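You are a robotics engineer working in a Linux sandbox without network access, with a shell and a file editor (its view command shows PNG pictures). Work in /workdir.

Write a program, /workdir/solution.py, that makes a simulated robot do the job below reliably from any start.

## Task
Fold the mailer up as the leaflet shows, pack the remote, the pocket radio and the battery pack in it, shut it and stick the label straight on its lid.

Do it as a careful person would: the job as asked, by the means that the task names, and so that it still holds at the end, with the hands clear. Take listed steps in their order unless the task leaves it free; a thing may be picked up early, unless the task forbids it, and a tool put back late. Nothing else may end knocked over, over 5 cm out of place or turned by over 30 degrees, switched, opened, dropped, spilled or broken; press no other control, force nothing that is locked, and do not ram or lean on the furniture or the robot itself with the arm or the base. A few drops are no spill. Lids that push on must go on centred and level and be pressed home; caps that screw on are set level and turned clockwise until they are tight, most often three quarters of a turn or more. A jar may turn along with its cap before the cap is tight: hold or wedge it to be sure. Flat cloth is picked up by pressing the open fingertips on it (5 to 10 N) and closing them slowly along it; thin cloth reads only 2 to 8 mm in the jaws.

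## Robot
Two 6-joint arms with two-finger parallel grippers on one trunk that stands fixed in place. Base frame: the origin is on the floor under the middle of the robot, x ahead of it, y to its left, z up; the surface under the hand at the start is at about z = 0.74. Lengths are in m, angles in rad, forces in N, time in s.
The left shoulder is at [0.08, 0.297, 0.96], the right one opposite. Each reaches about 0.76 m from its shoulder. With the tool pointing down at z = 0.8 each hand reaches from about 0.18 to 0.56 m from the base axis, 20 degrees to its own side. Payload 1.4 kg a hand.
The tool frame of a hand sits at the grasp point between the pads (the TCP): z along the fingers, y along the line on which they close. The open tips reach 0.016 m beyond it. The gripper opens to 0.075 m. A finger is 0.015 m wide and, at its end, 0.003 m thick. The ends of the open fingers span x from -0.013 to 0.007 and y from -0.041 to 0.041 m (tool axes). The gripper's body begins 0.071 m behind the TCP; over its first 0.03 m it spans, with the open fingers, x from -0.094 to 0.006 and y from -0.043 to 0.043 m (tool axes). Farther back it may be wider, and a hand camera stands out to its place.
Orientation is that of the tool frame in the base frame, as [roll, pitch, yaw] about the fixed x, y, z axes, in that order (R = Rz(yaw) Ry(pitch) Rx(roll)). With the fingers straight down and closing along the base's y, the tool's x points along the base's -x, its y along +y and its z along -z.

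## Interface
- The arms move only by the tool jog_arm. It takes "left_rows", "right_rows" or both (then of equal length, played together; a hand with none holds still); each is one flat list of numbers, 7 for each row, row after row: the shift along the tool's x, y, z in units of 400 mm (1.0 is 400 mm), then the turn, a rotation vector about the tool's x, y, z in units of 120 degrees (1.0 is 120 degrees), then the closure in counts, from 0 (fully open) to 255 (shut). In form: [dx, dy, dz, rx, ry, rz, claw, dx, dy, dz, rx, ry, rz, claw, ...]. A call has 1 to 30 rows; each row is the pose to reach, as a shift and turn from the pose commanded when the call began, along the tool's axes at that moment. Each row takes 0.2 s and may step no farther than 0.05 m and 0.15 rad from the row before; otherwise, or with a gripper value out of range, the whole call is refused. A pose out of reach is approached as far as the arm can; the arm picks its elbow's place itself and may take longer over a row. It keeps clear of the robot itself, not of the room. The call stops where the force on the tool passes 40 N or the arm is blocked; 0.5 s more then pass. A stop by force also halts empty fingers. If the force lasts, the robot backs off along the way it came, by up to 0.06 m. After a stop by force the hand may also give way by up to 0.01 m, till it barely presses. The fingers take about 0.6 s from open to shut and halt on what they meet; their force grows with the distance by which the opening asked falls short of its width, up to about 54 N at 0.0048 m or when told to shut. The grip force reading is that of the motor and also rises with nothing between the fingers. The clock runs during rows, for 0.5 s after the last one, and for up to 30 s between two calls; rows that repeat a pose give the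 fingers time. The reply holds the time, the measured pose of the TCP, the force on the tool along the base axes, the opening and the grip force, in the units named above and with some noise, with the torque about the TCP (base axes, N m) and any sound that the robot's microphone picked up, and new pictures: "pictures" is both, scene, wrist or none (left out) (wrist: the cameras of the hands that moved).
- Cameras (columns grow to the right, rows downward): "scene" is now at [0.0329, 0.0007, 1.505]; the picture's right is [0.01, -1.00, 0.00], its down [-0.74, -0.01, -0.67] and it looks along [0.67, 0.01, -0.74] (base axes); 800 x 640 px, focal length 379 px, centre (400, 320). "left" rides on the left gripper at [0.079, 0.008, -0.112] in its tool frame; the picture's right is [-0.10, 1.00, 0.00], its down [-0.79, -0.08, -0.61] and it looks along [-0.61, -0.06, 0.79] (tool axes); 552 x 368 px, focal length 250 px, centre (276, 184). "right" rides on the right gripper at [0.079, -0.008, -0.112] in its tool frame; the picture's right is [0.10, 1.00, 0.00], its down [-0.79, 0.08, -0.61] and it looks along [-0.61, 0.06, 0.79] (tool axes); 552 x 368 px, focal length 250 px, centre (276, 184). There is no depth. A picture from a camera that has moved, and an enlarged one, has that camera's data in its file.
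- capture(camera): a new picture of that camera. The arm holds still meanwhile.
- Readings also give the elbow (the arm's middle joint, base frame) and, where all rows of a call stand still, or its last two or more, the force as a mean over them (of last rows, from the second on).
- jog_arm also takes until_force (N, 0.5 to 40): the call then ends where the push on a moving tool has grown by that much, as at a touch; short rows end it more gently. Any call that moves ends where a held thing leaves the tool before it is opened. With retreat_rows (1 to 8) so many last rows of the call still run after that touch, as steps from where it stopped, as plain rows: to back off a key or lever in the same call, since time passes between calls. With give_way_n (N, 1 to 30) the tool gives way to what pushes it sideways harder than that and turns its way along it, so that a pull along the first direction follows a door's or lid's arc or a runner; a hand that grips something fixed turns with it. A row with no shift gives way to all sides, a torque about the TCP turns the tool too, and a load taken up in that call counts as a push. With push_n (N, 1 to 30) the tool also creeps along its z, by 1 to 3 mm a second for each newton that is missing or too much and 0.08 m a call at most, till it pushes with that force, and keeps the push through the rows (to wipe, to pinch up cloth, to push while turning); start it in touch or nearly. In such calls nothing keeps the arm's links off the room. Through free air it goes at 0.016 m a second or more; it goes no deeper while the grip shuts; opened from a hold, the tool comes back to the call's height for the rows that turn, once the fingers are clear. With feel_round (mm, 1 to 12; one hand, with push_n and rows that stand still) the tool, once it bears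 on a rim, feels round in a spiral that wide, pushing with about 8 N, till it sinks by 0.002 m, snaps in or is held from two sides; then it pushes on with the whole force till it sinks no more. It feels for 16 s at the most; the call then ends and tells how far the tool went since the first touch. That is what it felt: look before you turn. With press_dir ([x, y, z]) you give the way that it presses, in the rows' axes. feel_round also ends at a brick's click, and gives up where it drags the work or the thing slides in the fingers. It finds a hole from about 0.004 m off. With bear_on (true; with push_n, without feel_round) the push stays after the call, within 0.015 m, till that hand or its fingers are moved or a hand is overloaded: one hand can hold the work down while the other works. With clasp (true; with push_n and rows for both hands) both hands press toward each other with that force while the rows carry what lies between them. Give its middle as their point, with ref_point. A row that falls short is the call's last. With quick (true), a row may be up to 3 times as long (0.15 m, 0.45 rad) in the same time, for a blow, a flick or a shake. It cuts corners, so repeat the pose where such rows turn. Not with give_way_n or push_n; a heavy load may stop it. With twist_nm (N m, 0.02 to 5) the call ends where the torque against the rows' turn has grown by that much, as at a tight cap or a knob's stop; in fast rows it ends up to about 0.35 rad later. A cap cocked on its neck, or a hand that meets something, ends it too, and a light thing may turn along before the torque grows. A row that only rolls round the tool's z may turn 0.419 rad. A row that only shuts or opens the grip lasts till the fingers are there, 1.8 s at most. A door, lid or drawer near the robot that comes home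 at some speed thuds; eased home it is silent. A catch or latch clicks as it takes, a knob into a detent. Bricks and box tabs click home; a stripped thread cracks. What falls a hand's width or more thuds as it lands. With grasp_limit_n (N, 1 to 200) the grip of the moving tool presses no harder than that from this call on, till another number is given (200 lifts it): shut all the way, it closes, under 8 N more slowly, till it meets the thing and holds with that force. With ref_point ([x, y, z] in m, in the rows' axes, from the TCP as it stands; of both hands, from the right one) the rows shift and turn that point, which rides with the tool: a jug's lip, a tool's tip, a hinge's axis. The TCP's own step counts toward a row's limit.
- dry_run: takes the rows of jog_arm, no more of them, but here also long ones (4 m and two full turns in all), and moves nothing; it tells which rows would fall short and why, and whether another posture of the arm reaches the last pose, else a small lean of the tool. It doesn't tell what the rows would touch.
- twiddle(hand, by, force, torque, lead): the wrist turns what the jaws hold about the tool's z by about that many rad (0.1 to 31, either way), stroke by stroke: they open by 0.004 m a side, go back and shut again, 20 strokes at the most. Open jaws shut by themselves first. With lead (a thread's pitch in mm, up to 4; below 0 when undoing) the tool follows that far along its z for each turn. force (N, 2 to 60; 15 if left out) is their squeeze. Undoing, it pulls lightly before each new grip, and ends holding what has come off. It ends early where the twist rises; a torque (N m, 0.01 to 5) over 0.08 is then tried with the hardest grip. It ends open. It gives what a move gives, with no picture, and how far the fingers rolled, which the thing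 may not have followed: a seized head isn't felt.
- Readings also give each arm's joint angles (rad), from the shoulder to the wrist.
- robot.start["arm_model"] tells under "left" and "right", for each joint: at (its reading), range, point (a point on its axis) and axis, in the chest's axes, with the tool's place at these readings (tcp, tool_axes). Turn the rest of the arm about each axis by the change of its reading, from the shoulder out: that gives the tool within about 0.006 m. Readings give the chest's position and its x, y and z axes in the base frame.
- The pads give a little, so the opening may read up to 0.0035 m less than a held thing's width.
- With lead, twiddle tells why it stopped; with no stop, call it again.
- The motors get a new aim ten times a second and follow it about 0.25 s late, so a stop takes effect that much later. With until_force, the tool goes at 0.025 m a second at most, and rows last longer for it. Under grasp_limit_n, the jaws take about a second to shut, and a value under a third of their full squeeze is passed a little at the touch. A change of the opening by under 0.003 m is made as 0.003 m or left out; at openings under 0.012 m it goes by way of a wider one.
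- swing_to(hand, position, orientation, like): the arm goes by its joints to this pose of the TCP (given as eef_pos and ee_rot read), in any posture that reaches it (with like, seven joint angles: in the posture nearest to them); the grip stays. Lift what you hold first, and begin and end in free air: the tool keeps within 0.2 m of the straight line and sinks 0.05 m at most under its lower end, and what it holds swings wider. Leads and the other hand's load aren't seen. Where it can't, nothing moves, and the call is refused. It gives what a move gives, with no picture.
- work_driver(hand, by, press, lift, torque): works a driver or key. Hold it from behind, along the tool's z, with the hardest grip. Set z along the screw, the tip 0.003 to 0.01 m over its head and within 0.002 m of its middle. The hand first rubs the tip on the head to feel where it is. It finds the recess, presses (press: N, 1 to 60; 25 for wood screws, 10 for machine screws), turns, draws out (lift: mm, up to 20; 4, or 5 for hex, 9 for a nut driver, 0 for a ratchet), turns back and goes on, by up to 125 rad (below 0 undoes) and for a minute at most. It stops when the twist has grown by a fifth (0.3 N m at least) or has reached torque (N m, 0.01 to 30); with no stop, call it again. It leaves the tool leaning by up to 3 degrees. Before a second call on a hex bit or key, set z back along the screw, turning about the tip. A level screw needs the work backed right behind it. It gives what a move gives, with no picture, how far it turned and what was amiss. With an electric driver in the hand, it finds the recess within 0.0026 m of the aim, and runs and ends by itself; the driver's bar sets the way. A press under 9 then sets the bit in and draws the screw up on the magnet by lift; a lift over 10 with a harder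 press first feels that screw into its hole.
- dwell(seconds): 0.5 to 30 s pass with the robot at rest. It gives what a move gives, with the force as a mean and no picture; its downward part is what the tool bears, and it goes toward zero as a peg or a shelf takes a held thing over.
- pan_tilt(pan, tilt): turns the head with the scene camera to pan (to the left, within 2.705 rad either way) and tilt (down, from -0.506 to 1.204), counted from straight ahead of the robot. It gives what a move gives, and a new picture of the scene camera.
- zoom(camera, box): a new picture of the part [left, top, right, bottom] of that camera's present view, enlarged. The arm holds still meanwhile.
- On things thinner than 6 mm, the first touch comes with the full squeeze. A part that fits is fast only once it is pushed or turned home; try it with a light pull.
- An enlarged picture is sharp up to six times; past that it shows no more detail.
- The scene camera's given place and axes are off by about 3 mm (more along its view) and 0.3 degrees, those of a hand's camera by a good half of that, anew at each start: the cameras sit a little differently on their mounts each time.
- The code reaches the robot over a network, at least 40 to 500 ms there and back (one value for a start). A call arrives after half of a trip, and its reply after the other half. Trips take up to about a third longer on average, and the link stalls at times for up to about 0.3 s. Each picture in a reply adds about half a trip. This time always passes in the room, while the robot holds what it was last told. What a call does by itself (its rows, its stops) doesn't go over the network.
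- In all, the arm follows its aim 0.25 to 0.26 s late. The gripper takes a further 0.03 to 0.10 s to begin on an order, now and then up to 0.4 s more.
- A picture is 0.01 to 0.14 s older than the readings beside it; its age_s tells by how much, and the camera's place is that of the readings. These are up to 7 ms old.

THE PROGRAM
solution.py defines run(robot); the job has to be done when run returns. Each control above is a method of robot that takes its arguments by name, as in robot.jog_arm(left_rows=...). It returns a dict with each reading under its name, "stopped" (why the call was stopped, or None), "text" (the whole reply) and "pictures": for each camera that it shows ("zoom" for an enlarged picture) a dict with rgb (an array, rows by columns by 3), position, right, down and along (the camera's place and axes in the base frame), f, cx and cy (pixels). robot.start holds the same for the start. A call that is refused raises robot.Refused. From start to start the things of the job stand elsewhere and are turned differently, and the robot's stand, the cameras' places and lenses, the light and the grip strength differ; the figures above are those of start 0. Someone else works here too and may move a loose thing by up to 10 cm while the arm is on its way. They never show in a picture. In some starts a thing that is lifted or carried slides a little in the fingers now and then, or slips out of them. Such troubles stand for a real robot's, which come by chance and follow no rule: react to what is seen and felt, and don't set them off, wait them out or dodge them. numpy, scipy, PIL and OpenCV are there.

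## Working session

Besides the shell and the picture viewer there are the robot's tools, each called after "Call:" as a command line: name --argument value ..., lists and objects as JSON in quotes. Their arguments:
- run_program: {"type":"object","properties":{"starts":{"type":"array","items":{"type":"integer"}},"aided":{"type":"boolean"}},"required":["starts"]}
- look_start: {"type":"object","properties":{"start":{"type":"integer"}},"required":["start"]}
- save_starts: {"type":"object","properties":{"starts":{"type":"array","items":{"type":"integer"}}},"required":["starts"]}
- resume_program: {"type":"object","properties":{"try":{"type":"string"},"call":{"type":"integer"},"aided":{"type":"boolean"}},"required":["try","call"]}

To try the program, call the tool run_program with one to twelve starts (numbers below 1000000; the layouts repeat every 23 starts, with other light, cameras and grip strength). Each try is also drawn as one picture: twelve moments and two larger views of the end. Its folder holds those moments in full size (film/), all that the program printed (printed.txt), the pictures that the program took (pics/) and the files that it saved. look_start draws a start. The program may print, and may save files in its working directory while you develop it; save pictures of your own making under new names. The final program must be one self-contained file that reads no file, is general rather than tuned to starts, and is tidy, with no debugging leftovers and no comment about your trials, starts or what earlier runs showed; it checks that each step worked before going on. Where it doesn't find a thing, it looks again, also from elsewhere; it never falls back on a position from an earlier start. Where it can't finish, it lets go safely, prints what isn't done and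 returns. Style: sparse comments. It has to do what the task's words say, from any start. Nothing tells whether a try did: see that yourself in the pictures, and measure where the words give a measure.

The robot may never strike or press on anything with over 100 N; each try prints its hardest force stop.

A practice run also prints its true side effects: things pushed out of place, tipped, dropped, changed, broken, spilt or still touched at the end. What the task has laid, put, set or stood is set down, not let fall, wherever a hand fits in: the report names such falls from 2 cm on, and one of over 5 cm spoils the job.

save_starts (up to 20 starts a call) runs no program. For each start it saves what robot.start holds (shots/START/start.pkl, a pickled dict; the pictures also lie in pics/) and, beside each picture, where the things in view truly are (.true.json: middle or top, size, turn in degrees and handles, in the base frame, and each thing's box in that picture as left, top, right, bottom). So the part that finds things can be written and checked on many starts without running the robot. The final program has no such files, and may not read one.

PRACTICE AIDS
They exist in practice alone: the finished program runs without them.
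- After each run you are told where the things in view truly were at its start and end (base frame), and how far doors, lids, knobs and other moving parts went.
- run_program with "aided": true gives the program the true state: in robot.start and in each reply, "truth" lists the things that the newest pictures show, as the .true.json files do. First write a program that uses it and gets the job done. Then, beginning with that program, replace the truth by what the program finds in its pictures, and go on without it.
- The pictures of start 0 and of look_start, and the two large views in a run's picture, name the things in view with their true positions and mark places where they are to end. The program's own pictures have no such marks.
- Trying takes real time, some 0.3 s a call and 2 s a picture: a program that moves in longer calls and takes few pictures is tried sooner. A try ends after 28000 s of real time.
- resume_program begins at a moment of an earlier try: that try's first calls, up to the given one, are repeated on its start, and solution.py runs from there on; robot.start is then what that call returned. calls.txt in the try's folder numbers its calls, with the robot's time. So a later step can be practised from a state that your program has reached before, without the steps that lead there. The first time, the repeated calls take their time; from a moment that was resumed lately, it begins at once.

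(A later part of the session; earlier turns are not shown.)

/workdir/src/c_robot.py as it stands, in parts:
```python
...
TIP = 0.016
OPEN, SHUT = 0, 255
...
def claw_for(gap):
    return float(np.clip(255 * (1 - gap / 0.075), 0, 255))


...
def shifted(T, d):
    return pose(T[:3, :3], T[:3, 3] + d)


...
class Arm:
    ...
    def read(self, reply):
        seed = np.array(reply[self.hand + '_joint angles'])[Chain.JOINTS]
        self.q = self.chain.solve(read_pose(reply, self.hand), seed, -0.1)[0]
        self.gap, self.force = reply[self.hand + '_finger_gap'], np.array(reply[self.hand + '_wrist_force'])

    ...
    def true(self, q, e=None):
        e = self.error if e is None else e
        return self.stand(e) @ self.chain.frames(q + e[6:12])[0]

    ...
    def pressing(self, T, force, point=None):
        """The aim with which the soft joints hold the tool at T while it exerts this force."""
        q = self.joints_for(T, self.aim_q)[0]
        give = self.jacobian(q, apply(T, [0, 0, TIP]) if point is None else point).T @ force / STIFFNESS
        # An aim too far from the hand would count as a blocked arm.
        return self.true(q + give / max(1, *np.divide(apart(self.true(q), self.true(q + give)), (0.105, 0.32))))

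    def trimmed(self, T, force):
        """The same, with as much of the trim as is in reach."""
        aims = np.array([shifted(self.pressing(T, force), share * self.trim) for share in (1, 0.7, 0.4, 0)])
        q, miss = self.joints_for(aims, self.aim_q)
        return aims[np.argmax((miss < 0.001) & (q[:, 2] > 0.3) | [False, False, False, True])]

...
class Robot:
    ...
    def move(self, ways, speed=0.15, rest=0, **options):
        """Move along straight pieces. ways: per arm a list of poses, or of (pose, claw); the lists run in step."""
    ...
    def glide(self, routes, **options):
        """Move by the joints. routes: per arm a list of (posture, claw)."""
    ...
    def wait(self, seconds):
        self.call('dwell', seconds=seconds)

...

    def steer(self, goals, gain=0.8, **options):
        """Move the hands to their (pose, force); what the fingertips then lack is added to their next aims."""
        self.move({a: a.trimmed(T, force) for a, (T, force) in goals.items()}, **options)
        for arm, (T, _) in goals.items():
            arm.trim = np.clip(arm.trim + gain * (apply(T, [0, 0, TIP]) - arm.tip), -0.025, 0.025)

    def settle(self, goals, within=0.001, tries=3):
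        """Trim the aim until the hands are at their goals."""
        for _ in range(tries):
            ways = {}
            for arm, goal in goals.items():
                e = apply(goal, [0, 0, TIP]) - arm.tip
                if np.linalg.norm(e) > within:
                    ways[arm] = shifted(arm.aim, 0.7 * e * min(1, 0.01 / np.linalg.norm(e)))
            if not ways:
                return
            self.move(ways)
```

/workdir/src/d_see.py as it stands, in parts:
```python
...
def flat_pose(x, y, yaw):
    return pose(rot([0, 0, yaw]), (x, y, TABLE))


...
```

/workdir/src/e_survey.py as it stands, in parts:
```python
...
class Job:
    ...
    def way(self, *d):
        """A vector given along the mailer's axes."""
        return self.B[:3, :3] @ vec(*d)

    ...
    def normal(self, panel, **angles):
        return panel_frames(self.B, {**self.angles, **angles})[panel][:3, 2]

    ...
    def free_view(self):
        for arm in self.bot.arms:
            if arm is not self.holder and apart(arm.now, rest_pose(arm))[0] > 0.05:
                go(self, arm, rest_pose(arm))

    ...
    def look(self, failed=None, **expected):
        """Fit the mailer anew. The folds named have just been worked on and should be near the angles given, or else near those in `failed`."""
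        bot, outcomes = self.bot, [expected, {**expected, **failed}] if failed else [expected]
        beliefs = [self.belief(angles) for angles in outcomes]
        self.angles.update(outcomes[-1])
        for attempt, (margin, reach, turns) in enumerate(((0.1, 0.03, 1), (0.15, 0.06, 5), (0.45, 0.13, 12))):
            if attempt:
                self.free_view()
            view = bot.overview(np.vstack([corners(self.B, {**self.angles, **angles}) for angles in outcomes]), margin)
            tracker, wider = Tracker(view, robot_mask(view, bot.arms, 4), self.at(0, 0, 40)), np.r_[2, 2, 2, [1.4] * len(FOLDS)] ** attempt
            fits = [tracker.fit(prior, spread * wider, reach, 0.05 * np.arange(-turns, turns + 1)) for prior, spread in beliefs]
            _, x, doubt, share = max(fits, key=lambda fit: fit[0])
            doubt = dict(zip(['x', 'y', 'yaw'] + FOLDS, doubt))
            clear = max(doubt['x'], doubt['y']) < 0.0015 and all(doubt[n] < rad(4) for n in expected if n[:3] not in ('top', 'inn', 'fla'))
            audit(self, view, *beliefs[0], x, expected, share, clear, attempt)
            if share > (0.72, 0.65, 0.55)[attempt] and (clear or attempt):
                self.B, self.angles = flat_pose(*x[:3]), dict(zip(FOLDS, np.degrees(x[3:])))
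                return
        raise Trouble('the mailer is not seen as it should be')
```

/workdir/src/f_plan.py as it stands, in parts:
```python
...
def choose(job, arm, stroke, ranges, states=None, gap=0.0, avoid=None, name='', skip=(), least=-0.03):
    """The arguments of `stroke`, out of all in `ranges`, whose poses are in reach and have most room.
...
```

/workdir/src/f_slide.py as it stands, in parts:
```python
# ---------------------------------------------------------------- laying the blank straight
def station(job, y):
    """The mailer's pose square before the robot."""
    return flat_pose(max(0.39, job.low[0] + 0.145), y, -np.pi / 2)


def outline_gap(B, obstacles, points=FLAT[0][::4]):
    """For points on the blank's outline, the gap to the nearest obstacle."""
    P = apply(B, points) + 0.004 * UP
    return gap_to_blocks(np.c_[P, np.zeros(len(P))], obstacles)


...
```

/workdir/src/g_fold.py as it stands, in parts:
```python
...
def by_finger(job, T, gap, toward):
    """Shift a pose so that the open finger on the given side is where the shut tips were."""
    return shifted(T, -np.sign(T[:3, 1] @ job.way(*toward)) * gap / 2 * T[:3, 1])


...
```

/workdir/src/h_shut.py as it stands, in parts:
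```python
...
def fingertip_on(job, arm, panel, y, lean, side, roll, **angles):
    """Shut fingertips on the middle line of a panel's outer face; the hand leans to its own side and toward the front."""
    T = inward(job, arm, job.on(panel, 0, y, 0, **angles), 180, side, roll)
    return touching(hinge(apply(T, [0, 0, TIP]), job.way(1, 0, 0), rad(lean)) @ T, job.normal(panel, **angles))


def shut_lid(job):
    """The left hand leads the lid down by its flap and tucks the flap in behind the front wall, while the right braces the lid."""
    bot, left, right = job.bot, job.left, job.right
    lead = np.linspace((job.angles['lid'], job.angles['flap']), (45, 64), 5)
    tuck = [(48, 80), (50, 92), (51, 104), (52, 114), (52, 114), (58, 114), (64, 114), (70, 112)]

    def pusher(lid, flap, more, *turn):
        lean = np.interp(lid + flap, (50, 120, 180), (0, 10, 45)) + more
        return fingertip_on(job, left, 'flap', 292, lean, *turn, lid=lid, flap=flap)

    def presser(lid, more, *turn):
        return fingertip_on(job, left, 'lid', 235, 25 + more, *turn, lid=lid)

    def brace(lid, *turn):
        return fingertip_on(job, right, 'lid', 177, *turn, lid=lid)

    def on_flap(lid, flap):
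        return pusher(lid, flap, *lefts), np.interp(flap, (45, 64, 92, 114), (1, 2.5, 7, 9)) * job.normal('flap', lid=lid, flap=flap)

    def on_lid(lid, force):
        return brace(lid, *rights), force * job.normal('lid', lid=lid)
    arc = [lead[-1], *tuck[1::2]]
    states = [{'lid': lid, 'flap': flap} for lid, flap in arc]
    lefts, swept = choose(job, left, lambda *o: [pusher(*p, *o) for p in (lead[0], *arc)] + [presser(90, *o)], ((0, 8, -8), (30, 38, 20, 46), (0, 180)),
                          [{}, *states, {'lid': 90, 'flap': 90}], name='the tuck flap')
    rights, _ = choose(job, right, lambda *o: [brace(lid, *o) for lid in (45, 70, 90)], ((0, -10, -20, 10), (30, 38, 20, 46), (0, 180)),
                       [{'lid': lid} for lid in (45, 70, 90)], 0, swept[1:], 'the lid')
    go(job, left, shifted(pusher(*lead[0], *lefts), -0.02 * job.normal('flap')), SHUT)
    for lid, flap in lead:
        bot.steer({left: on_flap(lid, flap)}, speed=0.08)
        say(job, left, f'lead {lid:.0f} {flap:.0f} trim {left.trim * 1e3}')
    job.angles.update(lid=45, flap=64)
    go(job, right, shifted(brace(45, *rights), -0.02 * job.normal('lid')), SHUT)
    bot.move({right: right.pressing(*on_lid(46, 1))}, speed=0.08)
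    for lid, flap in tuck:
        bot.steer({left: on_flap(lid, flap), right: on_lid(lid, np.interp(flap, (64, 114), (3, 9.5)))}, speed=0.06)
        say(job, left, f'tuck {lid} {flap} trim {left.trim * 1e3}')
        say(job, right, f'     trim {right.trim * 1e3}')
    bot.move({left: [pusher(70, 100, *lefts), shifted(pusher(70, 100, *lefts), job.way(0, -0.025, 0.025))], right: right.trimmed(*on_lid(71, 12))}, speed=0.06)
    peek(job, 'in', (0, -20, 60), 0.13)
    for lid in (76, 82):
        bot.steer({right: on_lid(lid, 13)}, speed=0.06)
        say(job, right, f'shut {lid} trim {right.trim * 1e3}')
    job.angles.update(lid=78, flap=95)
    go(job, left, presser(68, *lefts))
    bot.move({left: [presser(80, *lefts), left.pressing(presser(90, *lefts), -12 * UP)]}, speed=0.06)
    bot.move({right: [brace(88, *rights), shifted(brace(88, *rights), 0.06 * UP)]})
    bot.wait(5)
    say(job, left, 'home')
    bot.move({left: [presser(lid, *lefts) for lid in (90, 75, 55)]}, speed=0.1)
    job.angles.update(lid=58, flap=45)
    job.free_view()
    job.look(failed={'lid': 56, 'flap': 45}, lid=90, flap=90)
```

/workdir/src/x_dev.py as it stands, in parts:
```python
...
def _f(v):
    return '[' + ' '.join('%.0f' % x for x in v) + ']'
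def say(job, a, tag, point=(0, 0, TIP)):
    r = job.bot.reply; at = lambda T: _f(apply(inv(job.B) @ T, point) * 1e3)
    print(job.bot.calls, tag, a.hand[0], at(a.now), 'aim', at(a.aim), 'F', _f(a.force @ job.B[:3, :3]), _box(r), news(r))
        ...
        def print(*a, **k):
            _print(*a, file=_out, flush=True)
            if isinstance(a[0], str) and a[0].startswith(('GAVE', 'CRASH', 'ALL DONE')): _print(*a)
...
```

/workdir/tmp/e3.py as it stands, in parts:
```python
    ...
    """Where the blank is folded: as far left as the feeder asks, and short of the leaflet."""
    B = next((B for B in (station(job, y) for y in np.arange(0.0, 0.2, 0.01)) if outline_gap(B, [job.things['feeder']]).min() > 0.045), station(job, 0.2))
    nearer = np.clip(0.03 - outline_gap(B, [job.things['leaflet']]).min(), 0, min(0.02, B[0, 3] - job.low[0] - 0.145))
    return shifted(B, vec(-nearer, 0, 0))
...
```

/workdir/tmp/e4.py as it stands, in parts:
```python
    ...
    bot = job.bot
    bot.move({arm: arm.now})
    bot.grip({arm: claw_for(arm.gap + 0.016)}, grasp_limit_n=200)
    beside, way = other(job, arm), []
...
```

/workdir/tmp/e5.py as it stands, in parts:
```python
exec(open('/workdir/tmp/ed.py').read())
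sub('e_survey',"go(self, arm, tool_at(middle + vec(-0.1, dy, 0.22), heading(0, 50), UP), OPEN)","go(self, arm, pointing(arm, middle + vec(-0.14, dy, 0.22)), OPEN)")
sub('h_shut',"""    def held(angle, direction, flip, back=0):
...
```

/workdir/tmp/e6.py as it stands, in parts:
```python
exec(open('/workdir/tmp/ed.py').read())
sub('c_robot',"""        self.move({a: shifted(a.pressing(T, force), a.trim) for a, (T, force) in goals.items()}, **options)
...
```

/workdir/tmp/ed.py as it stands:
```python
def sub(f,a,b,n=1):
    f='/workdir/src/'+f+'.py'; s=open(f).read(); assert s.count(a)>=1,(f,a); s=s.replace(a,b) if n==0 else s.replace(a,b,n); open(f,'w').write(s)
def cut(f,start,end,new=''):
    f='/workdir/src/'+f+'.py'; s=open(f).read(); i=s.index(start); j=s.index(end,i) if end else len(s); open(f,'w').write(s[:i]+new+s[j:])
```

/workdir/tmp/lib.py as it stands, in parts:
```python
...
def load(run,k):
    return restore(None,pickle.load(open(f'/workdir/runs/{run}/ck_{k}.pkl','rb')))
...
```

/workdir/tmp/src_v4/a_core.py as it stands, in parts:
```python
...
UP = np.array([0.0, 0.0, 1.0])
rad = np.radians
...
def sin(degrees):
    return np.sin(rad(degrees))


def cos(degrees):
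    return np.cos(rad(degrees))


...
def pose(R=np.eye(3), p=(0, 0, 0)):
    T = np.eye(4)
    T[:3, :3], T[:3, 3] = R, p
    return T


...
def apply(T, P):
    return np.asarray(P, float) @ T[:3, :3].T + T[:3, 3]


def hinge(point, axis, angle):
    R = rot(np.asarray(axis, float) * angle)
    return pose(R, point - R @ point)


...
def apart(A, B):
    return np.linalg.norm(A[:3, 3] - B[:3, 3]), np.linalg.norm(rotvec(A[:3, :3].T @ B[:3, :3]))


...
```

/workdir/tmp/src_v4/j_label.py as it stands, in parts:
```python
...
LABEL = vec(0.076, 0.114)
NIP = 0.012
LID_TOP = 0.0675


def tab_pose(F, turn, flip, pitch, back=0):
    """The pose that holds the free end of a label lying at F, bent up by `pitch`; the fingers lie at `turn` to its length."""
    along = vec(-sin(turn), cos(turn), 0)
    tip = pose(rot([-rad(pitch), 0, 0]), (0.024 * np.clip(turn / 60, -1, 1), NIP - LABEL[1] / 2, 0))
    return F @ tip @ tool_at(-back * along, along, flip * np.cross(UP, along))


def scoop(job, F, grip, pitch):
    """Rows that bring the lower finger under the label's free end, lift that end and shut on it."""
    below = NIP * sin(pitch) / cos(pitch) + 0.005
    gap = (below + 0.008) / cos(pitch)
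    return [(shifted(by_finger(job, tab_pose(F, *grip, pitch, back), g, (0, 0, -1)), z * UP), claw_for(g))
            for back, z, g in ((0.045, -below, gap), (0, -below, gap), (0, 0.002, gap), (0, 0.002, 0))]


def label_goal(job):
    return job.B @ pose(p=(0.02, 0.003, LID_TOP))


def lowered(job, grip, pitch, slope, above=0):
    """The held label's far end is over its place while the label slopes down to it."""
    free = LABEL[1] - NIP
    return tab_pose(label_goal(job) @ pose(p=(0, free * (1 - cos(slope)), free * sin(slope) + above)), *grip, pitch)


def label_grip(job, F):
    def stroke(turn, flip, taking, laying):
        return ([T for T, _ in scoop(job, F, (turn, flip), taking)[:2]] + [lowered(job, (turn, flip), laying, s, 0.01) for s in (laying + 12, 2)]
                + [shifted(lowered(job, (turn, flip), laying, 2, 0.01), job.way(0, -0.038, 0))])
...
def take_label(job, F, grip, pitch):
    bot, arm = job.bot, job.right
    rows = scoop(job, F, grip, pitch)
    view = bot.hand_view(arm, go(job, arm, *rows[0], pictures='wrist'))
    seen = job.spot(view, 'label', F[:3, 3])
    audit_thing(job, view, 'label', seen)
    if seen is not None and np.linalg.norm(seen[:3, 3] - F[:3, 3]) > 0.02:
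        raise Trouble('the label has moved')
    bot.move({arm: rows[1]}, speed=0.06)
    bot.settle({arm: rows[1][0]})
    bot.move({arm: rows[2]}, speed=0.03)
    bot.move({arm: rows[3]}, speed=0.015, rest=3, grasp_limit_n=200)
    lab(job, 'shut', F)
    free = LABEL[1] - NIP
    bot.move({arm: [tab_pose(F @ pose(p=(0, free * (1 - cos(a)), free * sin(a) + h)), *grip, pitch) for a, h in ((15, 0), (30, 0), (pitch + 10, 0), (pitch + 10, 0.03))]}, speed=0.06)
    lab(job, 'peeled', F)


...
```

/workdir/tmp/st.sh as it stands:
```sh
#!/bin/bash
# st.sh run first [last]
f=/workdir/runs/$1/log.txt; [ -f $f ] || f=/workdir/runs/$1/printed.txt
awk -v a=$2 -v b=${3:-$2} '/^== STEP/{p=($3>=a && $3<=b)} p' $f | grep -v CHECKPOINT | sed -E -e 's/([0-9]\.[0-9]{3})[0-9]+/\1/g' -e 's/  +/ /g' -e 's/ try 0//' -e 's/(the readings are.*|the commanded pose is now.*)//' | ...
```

View /workdir/tmp/v.png

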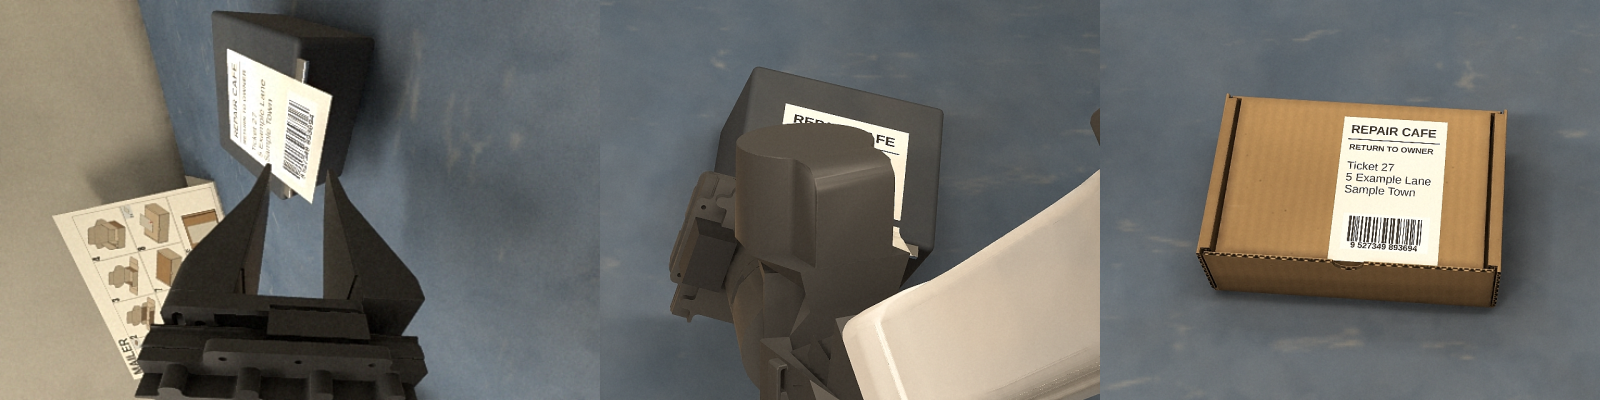

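```bash
cd /workdir; grep -h "label\b" runs/050_start5/printed.txt | tail -8; cat > tmp/e7.py <<'E'
exec(open('/workdir/tmp/ed.py').read())
cut('h_shut','def shut_lid(',None,'''def shut_lid(job):
    """The left hand leads the lid down by its flap and tucks the flap in behind the front wall, while the right bears on the lid's hinge."""
    bot, left, right = job.bot, job.left, job.right
    first = job.angles['lid'], job.angles['flap']
    lead = np.linspace(first, (max(45, first[0] + 2), 64), 5)
    tuck = [(max(lid, lead[-1, 0]), flap) for lid, flap in ((48, 78), (50, 92), (52, 104), (54, 113), (56, 114), (62, 113), (68, 112), (73, 108))]
    trimming = 0.8 * job.B[:3, 1:3] @ job.B[:3, 1:3].T

    def pusher(lid, flap, more, *turn):
        return fingertip_on(job, left, 'flap', 293, np.interp(lid + flap, (50, 120, 180), (0, 10, 45)) + more, *turn, lid=lid, flap=flap)

    def presser(lid, more, *turn):
        return fingertip_on(job, left, 'lid', 225, 25 + more, *turn, lid=lid)

    def brace(lid, *turn):
        return fingertip_on(job, right, 'lid', 151, *turn, lid=lid)

    def on_flap(lid, flap):
        return pusher(lid, flap, *lefts), np.interp(flap, (45, 64, 92, 114), (1, 2.5, 7, 9)) * job.normal('flap', lid=lid, flap=flap)

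    def bearing(lid, force):
        return right.pressing(brace(lid, *rights), force * job.normal('lid', lid=lid + 8))
    arc = [lead[-1], *tuck[1::2]]
    states = [{'lid': lid, 'flap': flap} for lid, flap in arc]
    lefts, swept = choose(job, left, lambda *o: [pusher(*p, *o) for p in (first, *arc)] + [presser(90, *o)], ((0, 8, -8), (30, 38, 20, 46), (0, 180)),
                          [{}, *states, {'lid': 90, 'flap': 90}], name='the tuck flap')
    rights, _ = choose(job, right, lambda *o: [shifted(brace(lid, *o), h * UP) for lid, h in ((45, 0.03), (45, 0), (90, 0))],
                       ((10, 20, 0, -10), (30, 38, 20, 46), (0, -45, 180)), [{'lid': lid} for lid in (45, 45, 90)], 0, swept[1:], 'the lid')
    go(job, left, shifted(pusher(*first, *lefts), -0.02 * job.normal('flap')), SHUT)
    for lid, flap in lead:
        bot.steer({left: on_flap(lid, flap)}, trimming, speed=0.08)
        say(job, left, f'lead {lid:.0f} {flap:.0f} trim {_f(left.trim * 1e3)}')
    job.angles.update(states[0])
    go(job, right, shifted(brace(lid, *rights), 0.02 * UP), SHUT)
    bot.move({right: [brace(lid, *rights), bearing(lid, 2)]}, speed=0.08)
    for lid, flap in tuck:
        bot.steer({left: on_flap(lid, flap)}, trimming, {right: bearing(lid, np.interp(flap, (70, 92, 106), (3, 8, 15)))}, speed=0.06)
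        say(job, left, f'tuck {lid:.0f} {flap} trim {_f(left.trim * 1e3)}')
        say(job, right, '    ')
    bot.move({left: [pusher(73, 99, *lefts), shifted(pusher(73, 99, *lefts), job.way(0, -0.025, 0.028))], right: bearing(74, 14)}, speed=0.06)
    job.angles.update(lid=72, flap=98)
    go(job, left, presser(60, *lefts))
    say(job, left, 'over')
    bot.move({left: [presser(80, *lefts), left.pressing(presser(90, *lefts), -8 * UP)], right: [bearing(80, 10), brace(85, *rights)]}, speed=0.06)
    bot.move({right: shifted(brace(85, *rights), 0.05 * UP)})
    bot.wait(5)
    say(job, left, 'home')
    bot.move({left: [presser(lid, *lefts) for lid in (90, 75, 55)]}, speed=0.1)
    job.angles.update(lid=58, flap=45)
    job.free_view()
    job.look(failed={'lid': 56, 'flap': 45}, lid=90, flap=90)
''')
cut('c_robot',"    def steer(","    def settle(",'''    def steer(self, goals, gain=0.8, others=None, **options):
        """Move hands to their (pose, force); what the fingertips then lack is added to their next aims. The gain may be a matrix."""
        self.move({**{a: a.trimmed(T, force) for a, (T, force) in goals.items()}, **(others or {})}, **options)
        for arm, (T, _) in goals.items():
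            arm.trim = np.clip(arm.trim + np.dot(gain, apply(T, [0, 0, TIP]) - arm.tip), -0.025, 0.025)

''')
sub('c_robot',"""        return self.true(q + give / max(1, *np.divide(apart(self.true(q), self.true(q + give)), (0.105, 0.32))))""",
"""        give /= max(1, *np.divide(apart(self.true(q), self.true(q + give)), (0.105, 0.32)))
        return self.true(np.clip(q + give, self.chain.range[:, 0] + 0.025, self.chain.range[:, 1] - 0.025))""")
sub('k_run',"    bot.move({arm: arm.now})\n","    bot.glide({arm: [(arm.q, arm.claw)]})\n")
sub('j_label',"""    return [(shifted(by_finger(job, tab_pose(F, *grip, pitch, back), g, (0, 0, -1)), z * UP), claw_for(g))
            for back, z, g in ((0.045, -below, gap), (0, -below, gap), (0, 0.002, gap), (0, 0.002, 0))]""",
"""    return [(shifted(by_finger(job, tab_pose(F, *grip, pitch, back), g, (0, 0, -1)), z * UP - short * F[:3, 1]), claw_for(g))
            for back, short, z, g in ((0.04, 0.008, -below, gap), (0, 0.022, -below, gap), (0, 0, -below, gap), (0, 0, 0.002, gap), (0, 0, 0.002, 0))]""")
sub('j_label',"(turn, flip), taking)[:2]]","(turn, flip), taking)[:3:2]]")
sub('j_label',"""    bot.move({arm: rows[1]}, speed=0.06)
    bot.settle({arm: rows[1][0]})
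    bot.move({arm: rows[2]}, speed=0.03)
    bot.move({arm: rows[3]},""","""    bot.move({arm: rows[1:3]}, speed=0.06)
    bot.settle({arm: rows[2][0]}, 0.0015)
    bot.move({arm: rows[3]}, speed=0.03)
    bot.move({arm: rows[4]},""")
sub('e_survey',"if n[:3] not in ('top', 'inn', 'fla'))","if n[:3] not in ('top', 'inn', 'fla') and (n, expected[n]) != ('lid', 90))")
E
python3 tmp/e7.py; cat > tmp/b3.py <<'E'
exec(open('/workdir/tmp/lib.py').read())
class Stop(Exception): pass
def go(*a,**k): raise Stop
for r in ('052_start3','052_start10','052_start6'):
  for x,yaw in ((0.39,-90),(0.44,-90),(0.43,-75),(0.43,-60),(0.43,-48),(0.43,-105),(0.43,-120)):
    j=load(r,25); j.B=flat_pose(x,0.05,rad(yaw)); print(r,x,yaw)
    try: shut_lid(j)
    except Stop: pass
    except Trouble as t: print(t)
  break
E
python3 tmp/b3.py
```

```text
  choose the label right [0, -1, 40, 32] room 17 slack 0.61
052_start3 0.39 -90
  choose the tuck flap l [0.0, 30.0, 0.0] room 14 slack 0.35
  choose the lid r [0.0, 30.0, 0.0] room 15 slack 0.68
052_start3 0.44 -90
  choose the tuck flap l [0.0, 38.0, 0.0] room 12 slack 0.31
  choose the lid r [0.0, 38.0, 0.0] room 14 slack 0.54
052_start3 0.43 -75
  choose the tuck flap l [0.0, 30.0, 0.0] room 14 slack 0.42
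  choose the lid r [0.0, 46.0, 0.0] room 11 slack 0.35
052_start3 0.43 -60
  choose the tuck flap l [0.0, 30.0, 0.0] room 14 slack 0.58
  choose the lid r [10.0, 38.0, 0.0] room -3 slack 0.28 arm:-3@2/body1 lid:2@1/body7
052_start3 0.43 -48
  choose the tuck flap l [0.0, 30.0, 0.0] room 14 slack 0.66
  choose the lid r [20.0, 46.0, 0.0] room -17 slack 0.26 lid:-17@1/body7 arm:-16@2/body1 flap:-8@1/body5 wingR:2@1/body7
052_start3 0.43 -105
  choose the tuck flap l [8.0, 30.0, 0.0] room 10 slack 0.26
  choose the lid r [0.0, 30.0, 0.0] room 15 slack 0.68
052_start3 0.43 -120
the left arm cannot reach the tuck flap
```

```bash
cd /workdir; cat > tmp/e8.py <<'E'
exec(open('/workdir/tmp/ed.py').read())
sub('f_slide','''def station(job, y):
    """The mailer's pose square before the robot."""
    return flat_pose(max(0.39, job.low[0] + 0.145), y, -np.pi / 2)''','''def station(job, y, margin=0.1):
    """The mailer's pose square before the robot, its middle at least `margin` from the table's edge."""
    return flat_pose(max(0.39, job.low[0] + margin), y, -np.pi / 2)''')
sub('f_slide',"""    B = next((B for B in (station(job, y) for y in np.arange(0.0, 0.2, 0.01)) if outline_gap(B, [job.things['feeder']]).min() > 0.045), station(job, 0.2))
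""","""    places = [station(job, y, 0.145) for y in np.linspace(0, 0.2, 21)]
    B = next((B for B in places if outline_gap(B, [job.things['feeder']]).min() > 0.045), places[-1])
""")
sub('j_label',"""    free = LABEL[1] - NIP
    return tab_pose(label_goal(job) @ pose(p=(0, free * (1 - cos(slope)), free * sin(slope) + above)), *grip, pitch)""",
"""    free = LABEL[1] - NIP
    return tab_pose(label_goal(job) @ pose(p=(0, CREEP + free * (1 - cos(slope)), free * sin(slope) + above)), *grip, pitch)""")
sub('j_label',"NIP = 0.012\n","NIP = 0.012\n# How much deeper the label gets into the fingers as they shut on it.\nCREEP = 0.006\n")
E
python3 tmp/e8.py; python3 tmp/multi.py 25 99 052_start3 052_start10
```

```text
052_start3 resume at call 378
052_start10 resume at call 403
```

Call:
resume_program --try "052_start10" --call 403 --aided true

```text
start 10: the program ran to its end; ended at 1163 s after 65 calls; force stops 0; side effects: none; picture: runs/055_start10/film.png
truly, at the start (base frame, m): mailer middle [0.391, -0.102, 0.741], turned -87.0 degrees; remote middle [0.361, 0.38, 0.748], turned -149.0 degrees; mailer inside top [0.395, -0.101, 0.743], turned -87.0 degrees; pocket radio middle [0.286, 0.229, 0.749], turned -46.0 degrees; battery pack middle [0.539, 0.112, 0.748], turned -2.0 degrees; label middle [0.362, -0.46, 0.815], turned -52.0 degrees; mailer right front ear middle [0.303, -0.235, 0.741], turned to -0.0 degrees (shut 90.0, open 0.0); mailer right outer wall middle [0.398, -0.237, 0.741], turned to 0.0 degrees (shut 90.0, open 0.0); mailer left inner wall middle [0.381, 0.105, 0.741], turned to 0.0 degrees (shut 90.0, open 0.0); mailer right wall top middle [0.4, -0.273, 0.741], turned to 0.0 degrees (shut 90.0, open 0.0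); mailer front wall middle [0.295, -0.107, 0.741], turned to 0.0 degrees (shut 90.0, open 0.0); mailer left wall top middle [0.382, 0.07, 0.741], turned to 0.0 degrees (shut 90.0, open 0.0); mailer right inner wall middle [0.402, -0.308, 0.741], turned to 0.0 degrees (shut 90.0, open 0.0); mailer right back ear middle [0.493, -0.225, 0.741], turned to 0.0 degrees (shut 90.0, open 0.0); mailer left outer wall middle [0.384, 0.034, 0.741], turned to 0.0 degrees (shut 90.0, open 0.0); mailer left front ear middle [0.29, 0.022, 0.741], turned to -0.0 degrees (shut 90.0, open 0.0)
truly, at the end (base frame, m): mailer middle [0.387, 0.05, 0.741], turned -78.0 degrees; label middle [0.385, 0.031, 0.806], turned -78.0 degrees; label feeder middle [0.383, -0.443, 0.777], turned -52.0 degrees; mailer left wall top middle [0.366, 0.148, 0.807], turned to 82.9 degrees (shut 90.0, open 0.0); mailer left front ear middle [0.331, 0.141, 0.773], turned to 89.6 degrees (shut 90.0, open 0.0); mailer left outer wall middle [0.366, 0.151, 0.774], turned to 89.6 degrees (shut 90.0, open 0.0); mailer left inner wall middle [0.367, 0.144, 0.775], turned to 96.4 degrees (shut 90.0, open 0.0); mailer left lid wing middle [0.368, 0.141, 0.78], turned to 89.3 degrees (shut 90.0, open 0.0)
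truly, parts that move: mailer right front ear turns from 90 (shut) to 0 (open) degrees: -0 at the start, -0 to 89.6 on the way, 89.6 at the end; mailer right outer wall turns from 90 (shut) to 0 (open) degrees: 0 at the start, 0 to 89.6 on the way, 89.6 at the end; mailer left inner wall turns from 90 (shut) to 0 (open) degrees: 0 at the start, 0 to 96.4 on the way, 96.4 at the end; mailer right wall top turns from 90 (shut) to 0 (open) degrees: 0 at the start, 0 to 82.1 on the way, 82.1 at the end; mailer front wall turns from 90 (shut) to 0 (open) degrees: 0 at the start, 0 to 90.3 on the way, 89.4 at the end; mailer left wall top turns from 90 (shut) to 0 (open) degrees: 0 at the start, 0 to 82.9 on the way, 82.9 at the end; mailer right inner wall turns from 90 (shut) to 0 (open) degrees: 0 at the start, 0 to 97.3 on the way, 97.2 at the end; mailer right back ear turns from 90 (shut) to 0 (open) degrees: 0 at the start, 0 to 0 on the way, 0 at the end
resuming ('052_start10', 25) 0.015
ALL DONE
```

```bash
cd /workdir; W=170 tmp/st.sh 055_start10 25 26 | head -70
```

```text
== STEP 25 shut the lid
408 LOOK0 share 0.93 at [383 45 -78] moved [0 -0 -0] err [-4 -5 0] | wingL=89 topL=83 outerL=90 innerL=96
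 choose the tuck flap l [-8.0, 30.0, 0.0] room 12 slack 0.25
 choose the lid r [-10.0, 38.0, 0.0] room 17 slack 0.26
410 lead 2 37 trim [4 1 3] l [1 32 221] aim [-1 32 222] F [2 5 3] (387 50 -78) flap=41 lid=3 wingR=86 back=90 topR=82 front=90
411 lead 13 44 trim [2 0 4] l [1 7 212] aim [-1 5 213] F [2 5 2] (387 50 -78) flap=45 lid=12
412 lead 24 51 trim [-0 -0 5] l [0 -21 195] aim [-3 -24 195] F [3 5 2] (387 50 -78) flap=51 lid=22
413 lead 34 57 trim [-3 -1 3] l [0 -42 174] aim [-4 -47 171] F [2 4 4] (387 50 -78) flap=58 lid=32
414 lead 45 64 trim [-5 -1 3] l [-0 -62 147] aim [-6 -64 143] F [3 2 2] (387 50 -78) flap=61 lid=45 innerR=97
417 tuck 48 78 trim [-2 -0 4] l [-1 -67 129] aim [-10 -57 126] F [4 2 3] (387 50 -78) flap=66 lid=52 outerR=90
417 r [0 52 81] aim [6 32 65] F [-3 14 3] (387 50 -78) 
418 tuck 50 92 trim [-3 -1 4] l [-1 -59 119] aim [-13 -40 120] F [-2 -6 2] (387 50 -78) flap=89
418 r [0 51 80] aim [11 19 52] F [-0 7 7] (387 50 -78) 
419 tuck 52 104 trim [-7 -1 0] l [-4 -51 114] aim [-13 -30 119] F [1 -5 3] (387 50 -78) flap=106
419 r [1 50 78] aim [21 -4 29] F [1 6 14] (387 50 -78) 
420 tuck 54 113 trim [-13 -3 -4] l [-4 -42 107] aim [-12 -24 117] F [2 -3 3] (387 50 -78) flap=126 lid=55
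420 r [1 49 77] aim [24 -7 24] F [3 -1 13] (387 50 -78) 
421 tuck 56 114 trim [-19 -4 -8] l [-6 -44 102] aim [-11 -31 111] F [2 -2 1] (387 50 -78) 
421 r [1 49 77] aim [25 -5 23] F [2 3 13] (387 50 -78) 
422 tuck 62 113 trim [-23 -5 -14] l [-6 -49 93] aim [-9 -40 98] F [-0 -4 2] (387 50 -78) flap=121 lid=59
422 r [1 49 76] aim [27 0 19] F [4 -5 12] (387 50 -78) 
423 tuck 68 112 trim [-24 -5 -15] l [-6 -55 75] aim [-8 -47 83] F [-0 -2 4] (387 50 -78) flap=115 lid=68 wingR=89
423 r [2 49 74] aim [29 6 16] F [-0 2 12] (387 50 -78) 
424 tuck 73 108 trim [-25 -6 -17] l [-6 -58 65] aim [-7 -52 70] F [1 -5 5] (387 50 -78) lid=73
424 r [2 49 73] aim [31 12 14] F [0 -2 13] (387 50 -78) 
426 over l [-4 -20 115] aim [-0 -17 119] F [1 1 2] (387 50 -78) flap=101
429 home l [-9 -33 66] aim [-26 -50 44] F [-2 -0 10] (387 50 -78) lid=91 flap=89
433 LOOK1 share 0.95 at [382 45 -78] moved [-0 0 -0] err [-5 -5 0] lid:90/nan flap:90/nan | fearL=90
== STEP 26 stick the label on
434 THING2 label [359 -465 128] true [362 -460 815 -52 0] 
 choose the label r [15.0, 1.0, 58.0, 32.0] room -4 slack 0.08 stand:-4@4/arm8
435 THING3 label [360 -463 128] true [362 -460 815 -52 0] 
440 PEEK4 shut (387 50 -78) 
 label [[0.368, -0.455, 0.831], -52.0, 0, [0.815, 0.846]] 0.000
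442 PEEK5 peeled (387 50 -78) 
 label [[0.389, -0.441, 0.905], -52.0, 65, [0.854, 0.956]] 0.000
445 PEEK6 hover (387 50 -78) fearR=90
 label [[0.403, 0.035, 0.864], -78.0, 45, [0.826, 0.903]] 0.000
 choose a place to hold the mailer l [-20.0, 25.0, 180.0, 35.0, 0.0] room 22 slack 1.04
448 hold l [17 24 69] aim [-9 10 33] F [-0 -0 14] (387 50 -78) 
451 PEEK7 out (387 50 -78) 
 label [[0.386, 0.031, 0.807], -78.0, 2, [0.805, 0.808]] 0.014
458 PEEK8 dabbed (387 50 -78) 
 label [[0.386, 0.031, 0.806], -78.0, 2, [0.803, 0.808]] 0.0
461 PEEK9 dabbed (387 50 -78) 
 label [[0.385, 0.031, 0.806], -78.0, 2, [0.803, 0.808]] 0.0
465 PEEK10 dabbed (387 50 -78) 
 label [[0.385, 0.031, 0.806], -78.0, 2, [0.803, 0.808]] 0.052
467 LOOK11 share 0.95 at [382 46 -78] moved [0 0 -0] err [-5 -4 -0] | 
468 THING12 label [380 26 102] true [385 31 806 -78 2] 
ALL DONE
```

```bash
cd /workdir; ls; wc -l src/*.py; cat tmp/full.py; cat tmp/fall.sh
```

```text
build.py
pics
runs
shots
solution.py
src
start0
tmp
   120 src/a_core.py
   104 src/b_model.py
   367 src/c_robot.py
   263 src/d_see.py
   154 src/d_track.py
   202 src/e_survey.py
   104 src/f_plan.py
    92 src/f_slide.py
   444 src/g_fold.py
   129 src/h_shut.py
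   167 src/i_pack.py
   104 src/j_label.py
   170 src/k_run.py
   126 src/x_dev.py
  2546 total
def run(robot):
    dev_run(robot, quiet=True)
#!/bin/bash
# dry-run all layouts into /tmp/fake/N.txt
mkdir -p /tmp/fake; for s in ${@:-0 1 2 3 4 5 6 7 8 9 10 11}; do echo $s; done | xargs -P2 -I{} sh -c 'OMP_NUM_THREADS=1 OPENBLAS_NUM_THREADS=1 python3 /workdir/tmp/fake2.py {} > /tmp/fake/{}.txt 2>&1'
for s in ${@:-0 1 2 3 4 5 6 7 8 9 10 11}; do echo "#### $s"; awk '/^== STEP/{st=$3} /places|SET|DREW|GAVE|CRASH|Error|FAKE|sim time|go |room -(0*[89]|[1-9][0-9])|arms -|things -|stand -[1-9][0-9]|joint [01] /{print st":"$0}' /tmp/fake/$s.txt | cut -c1-150; done
```

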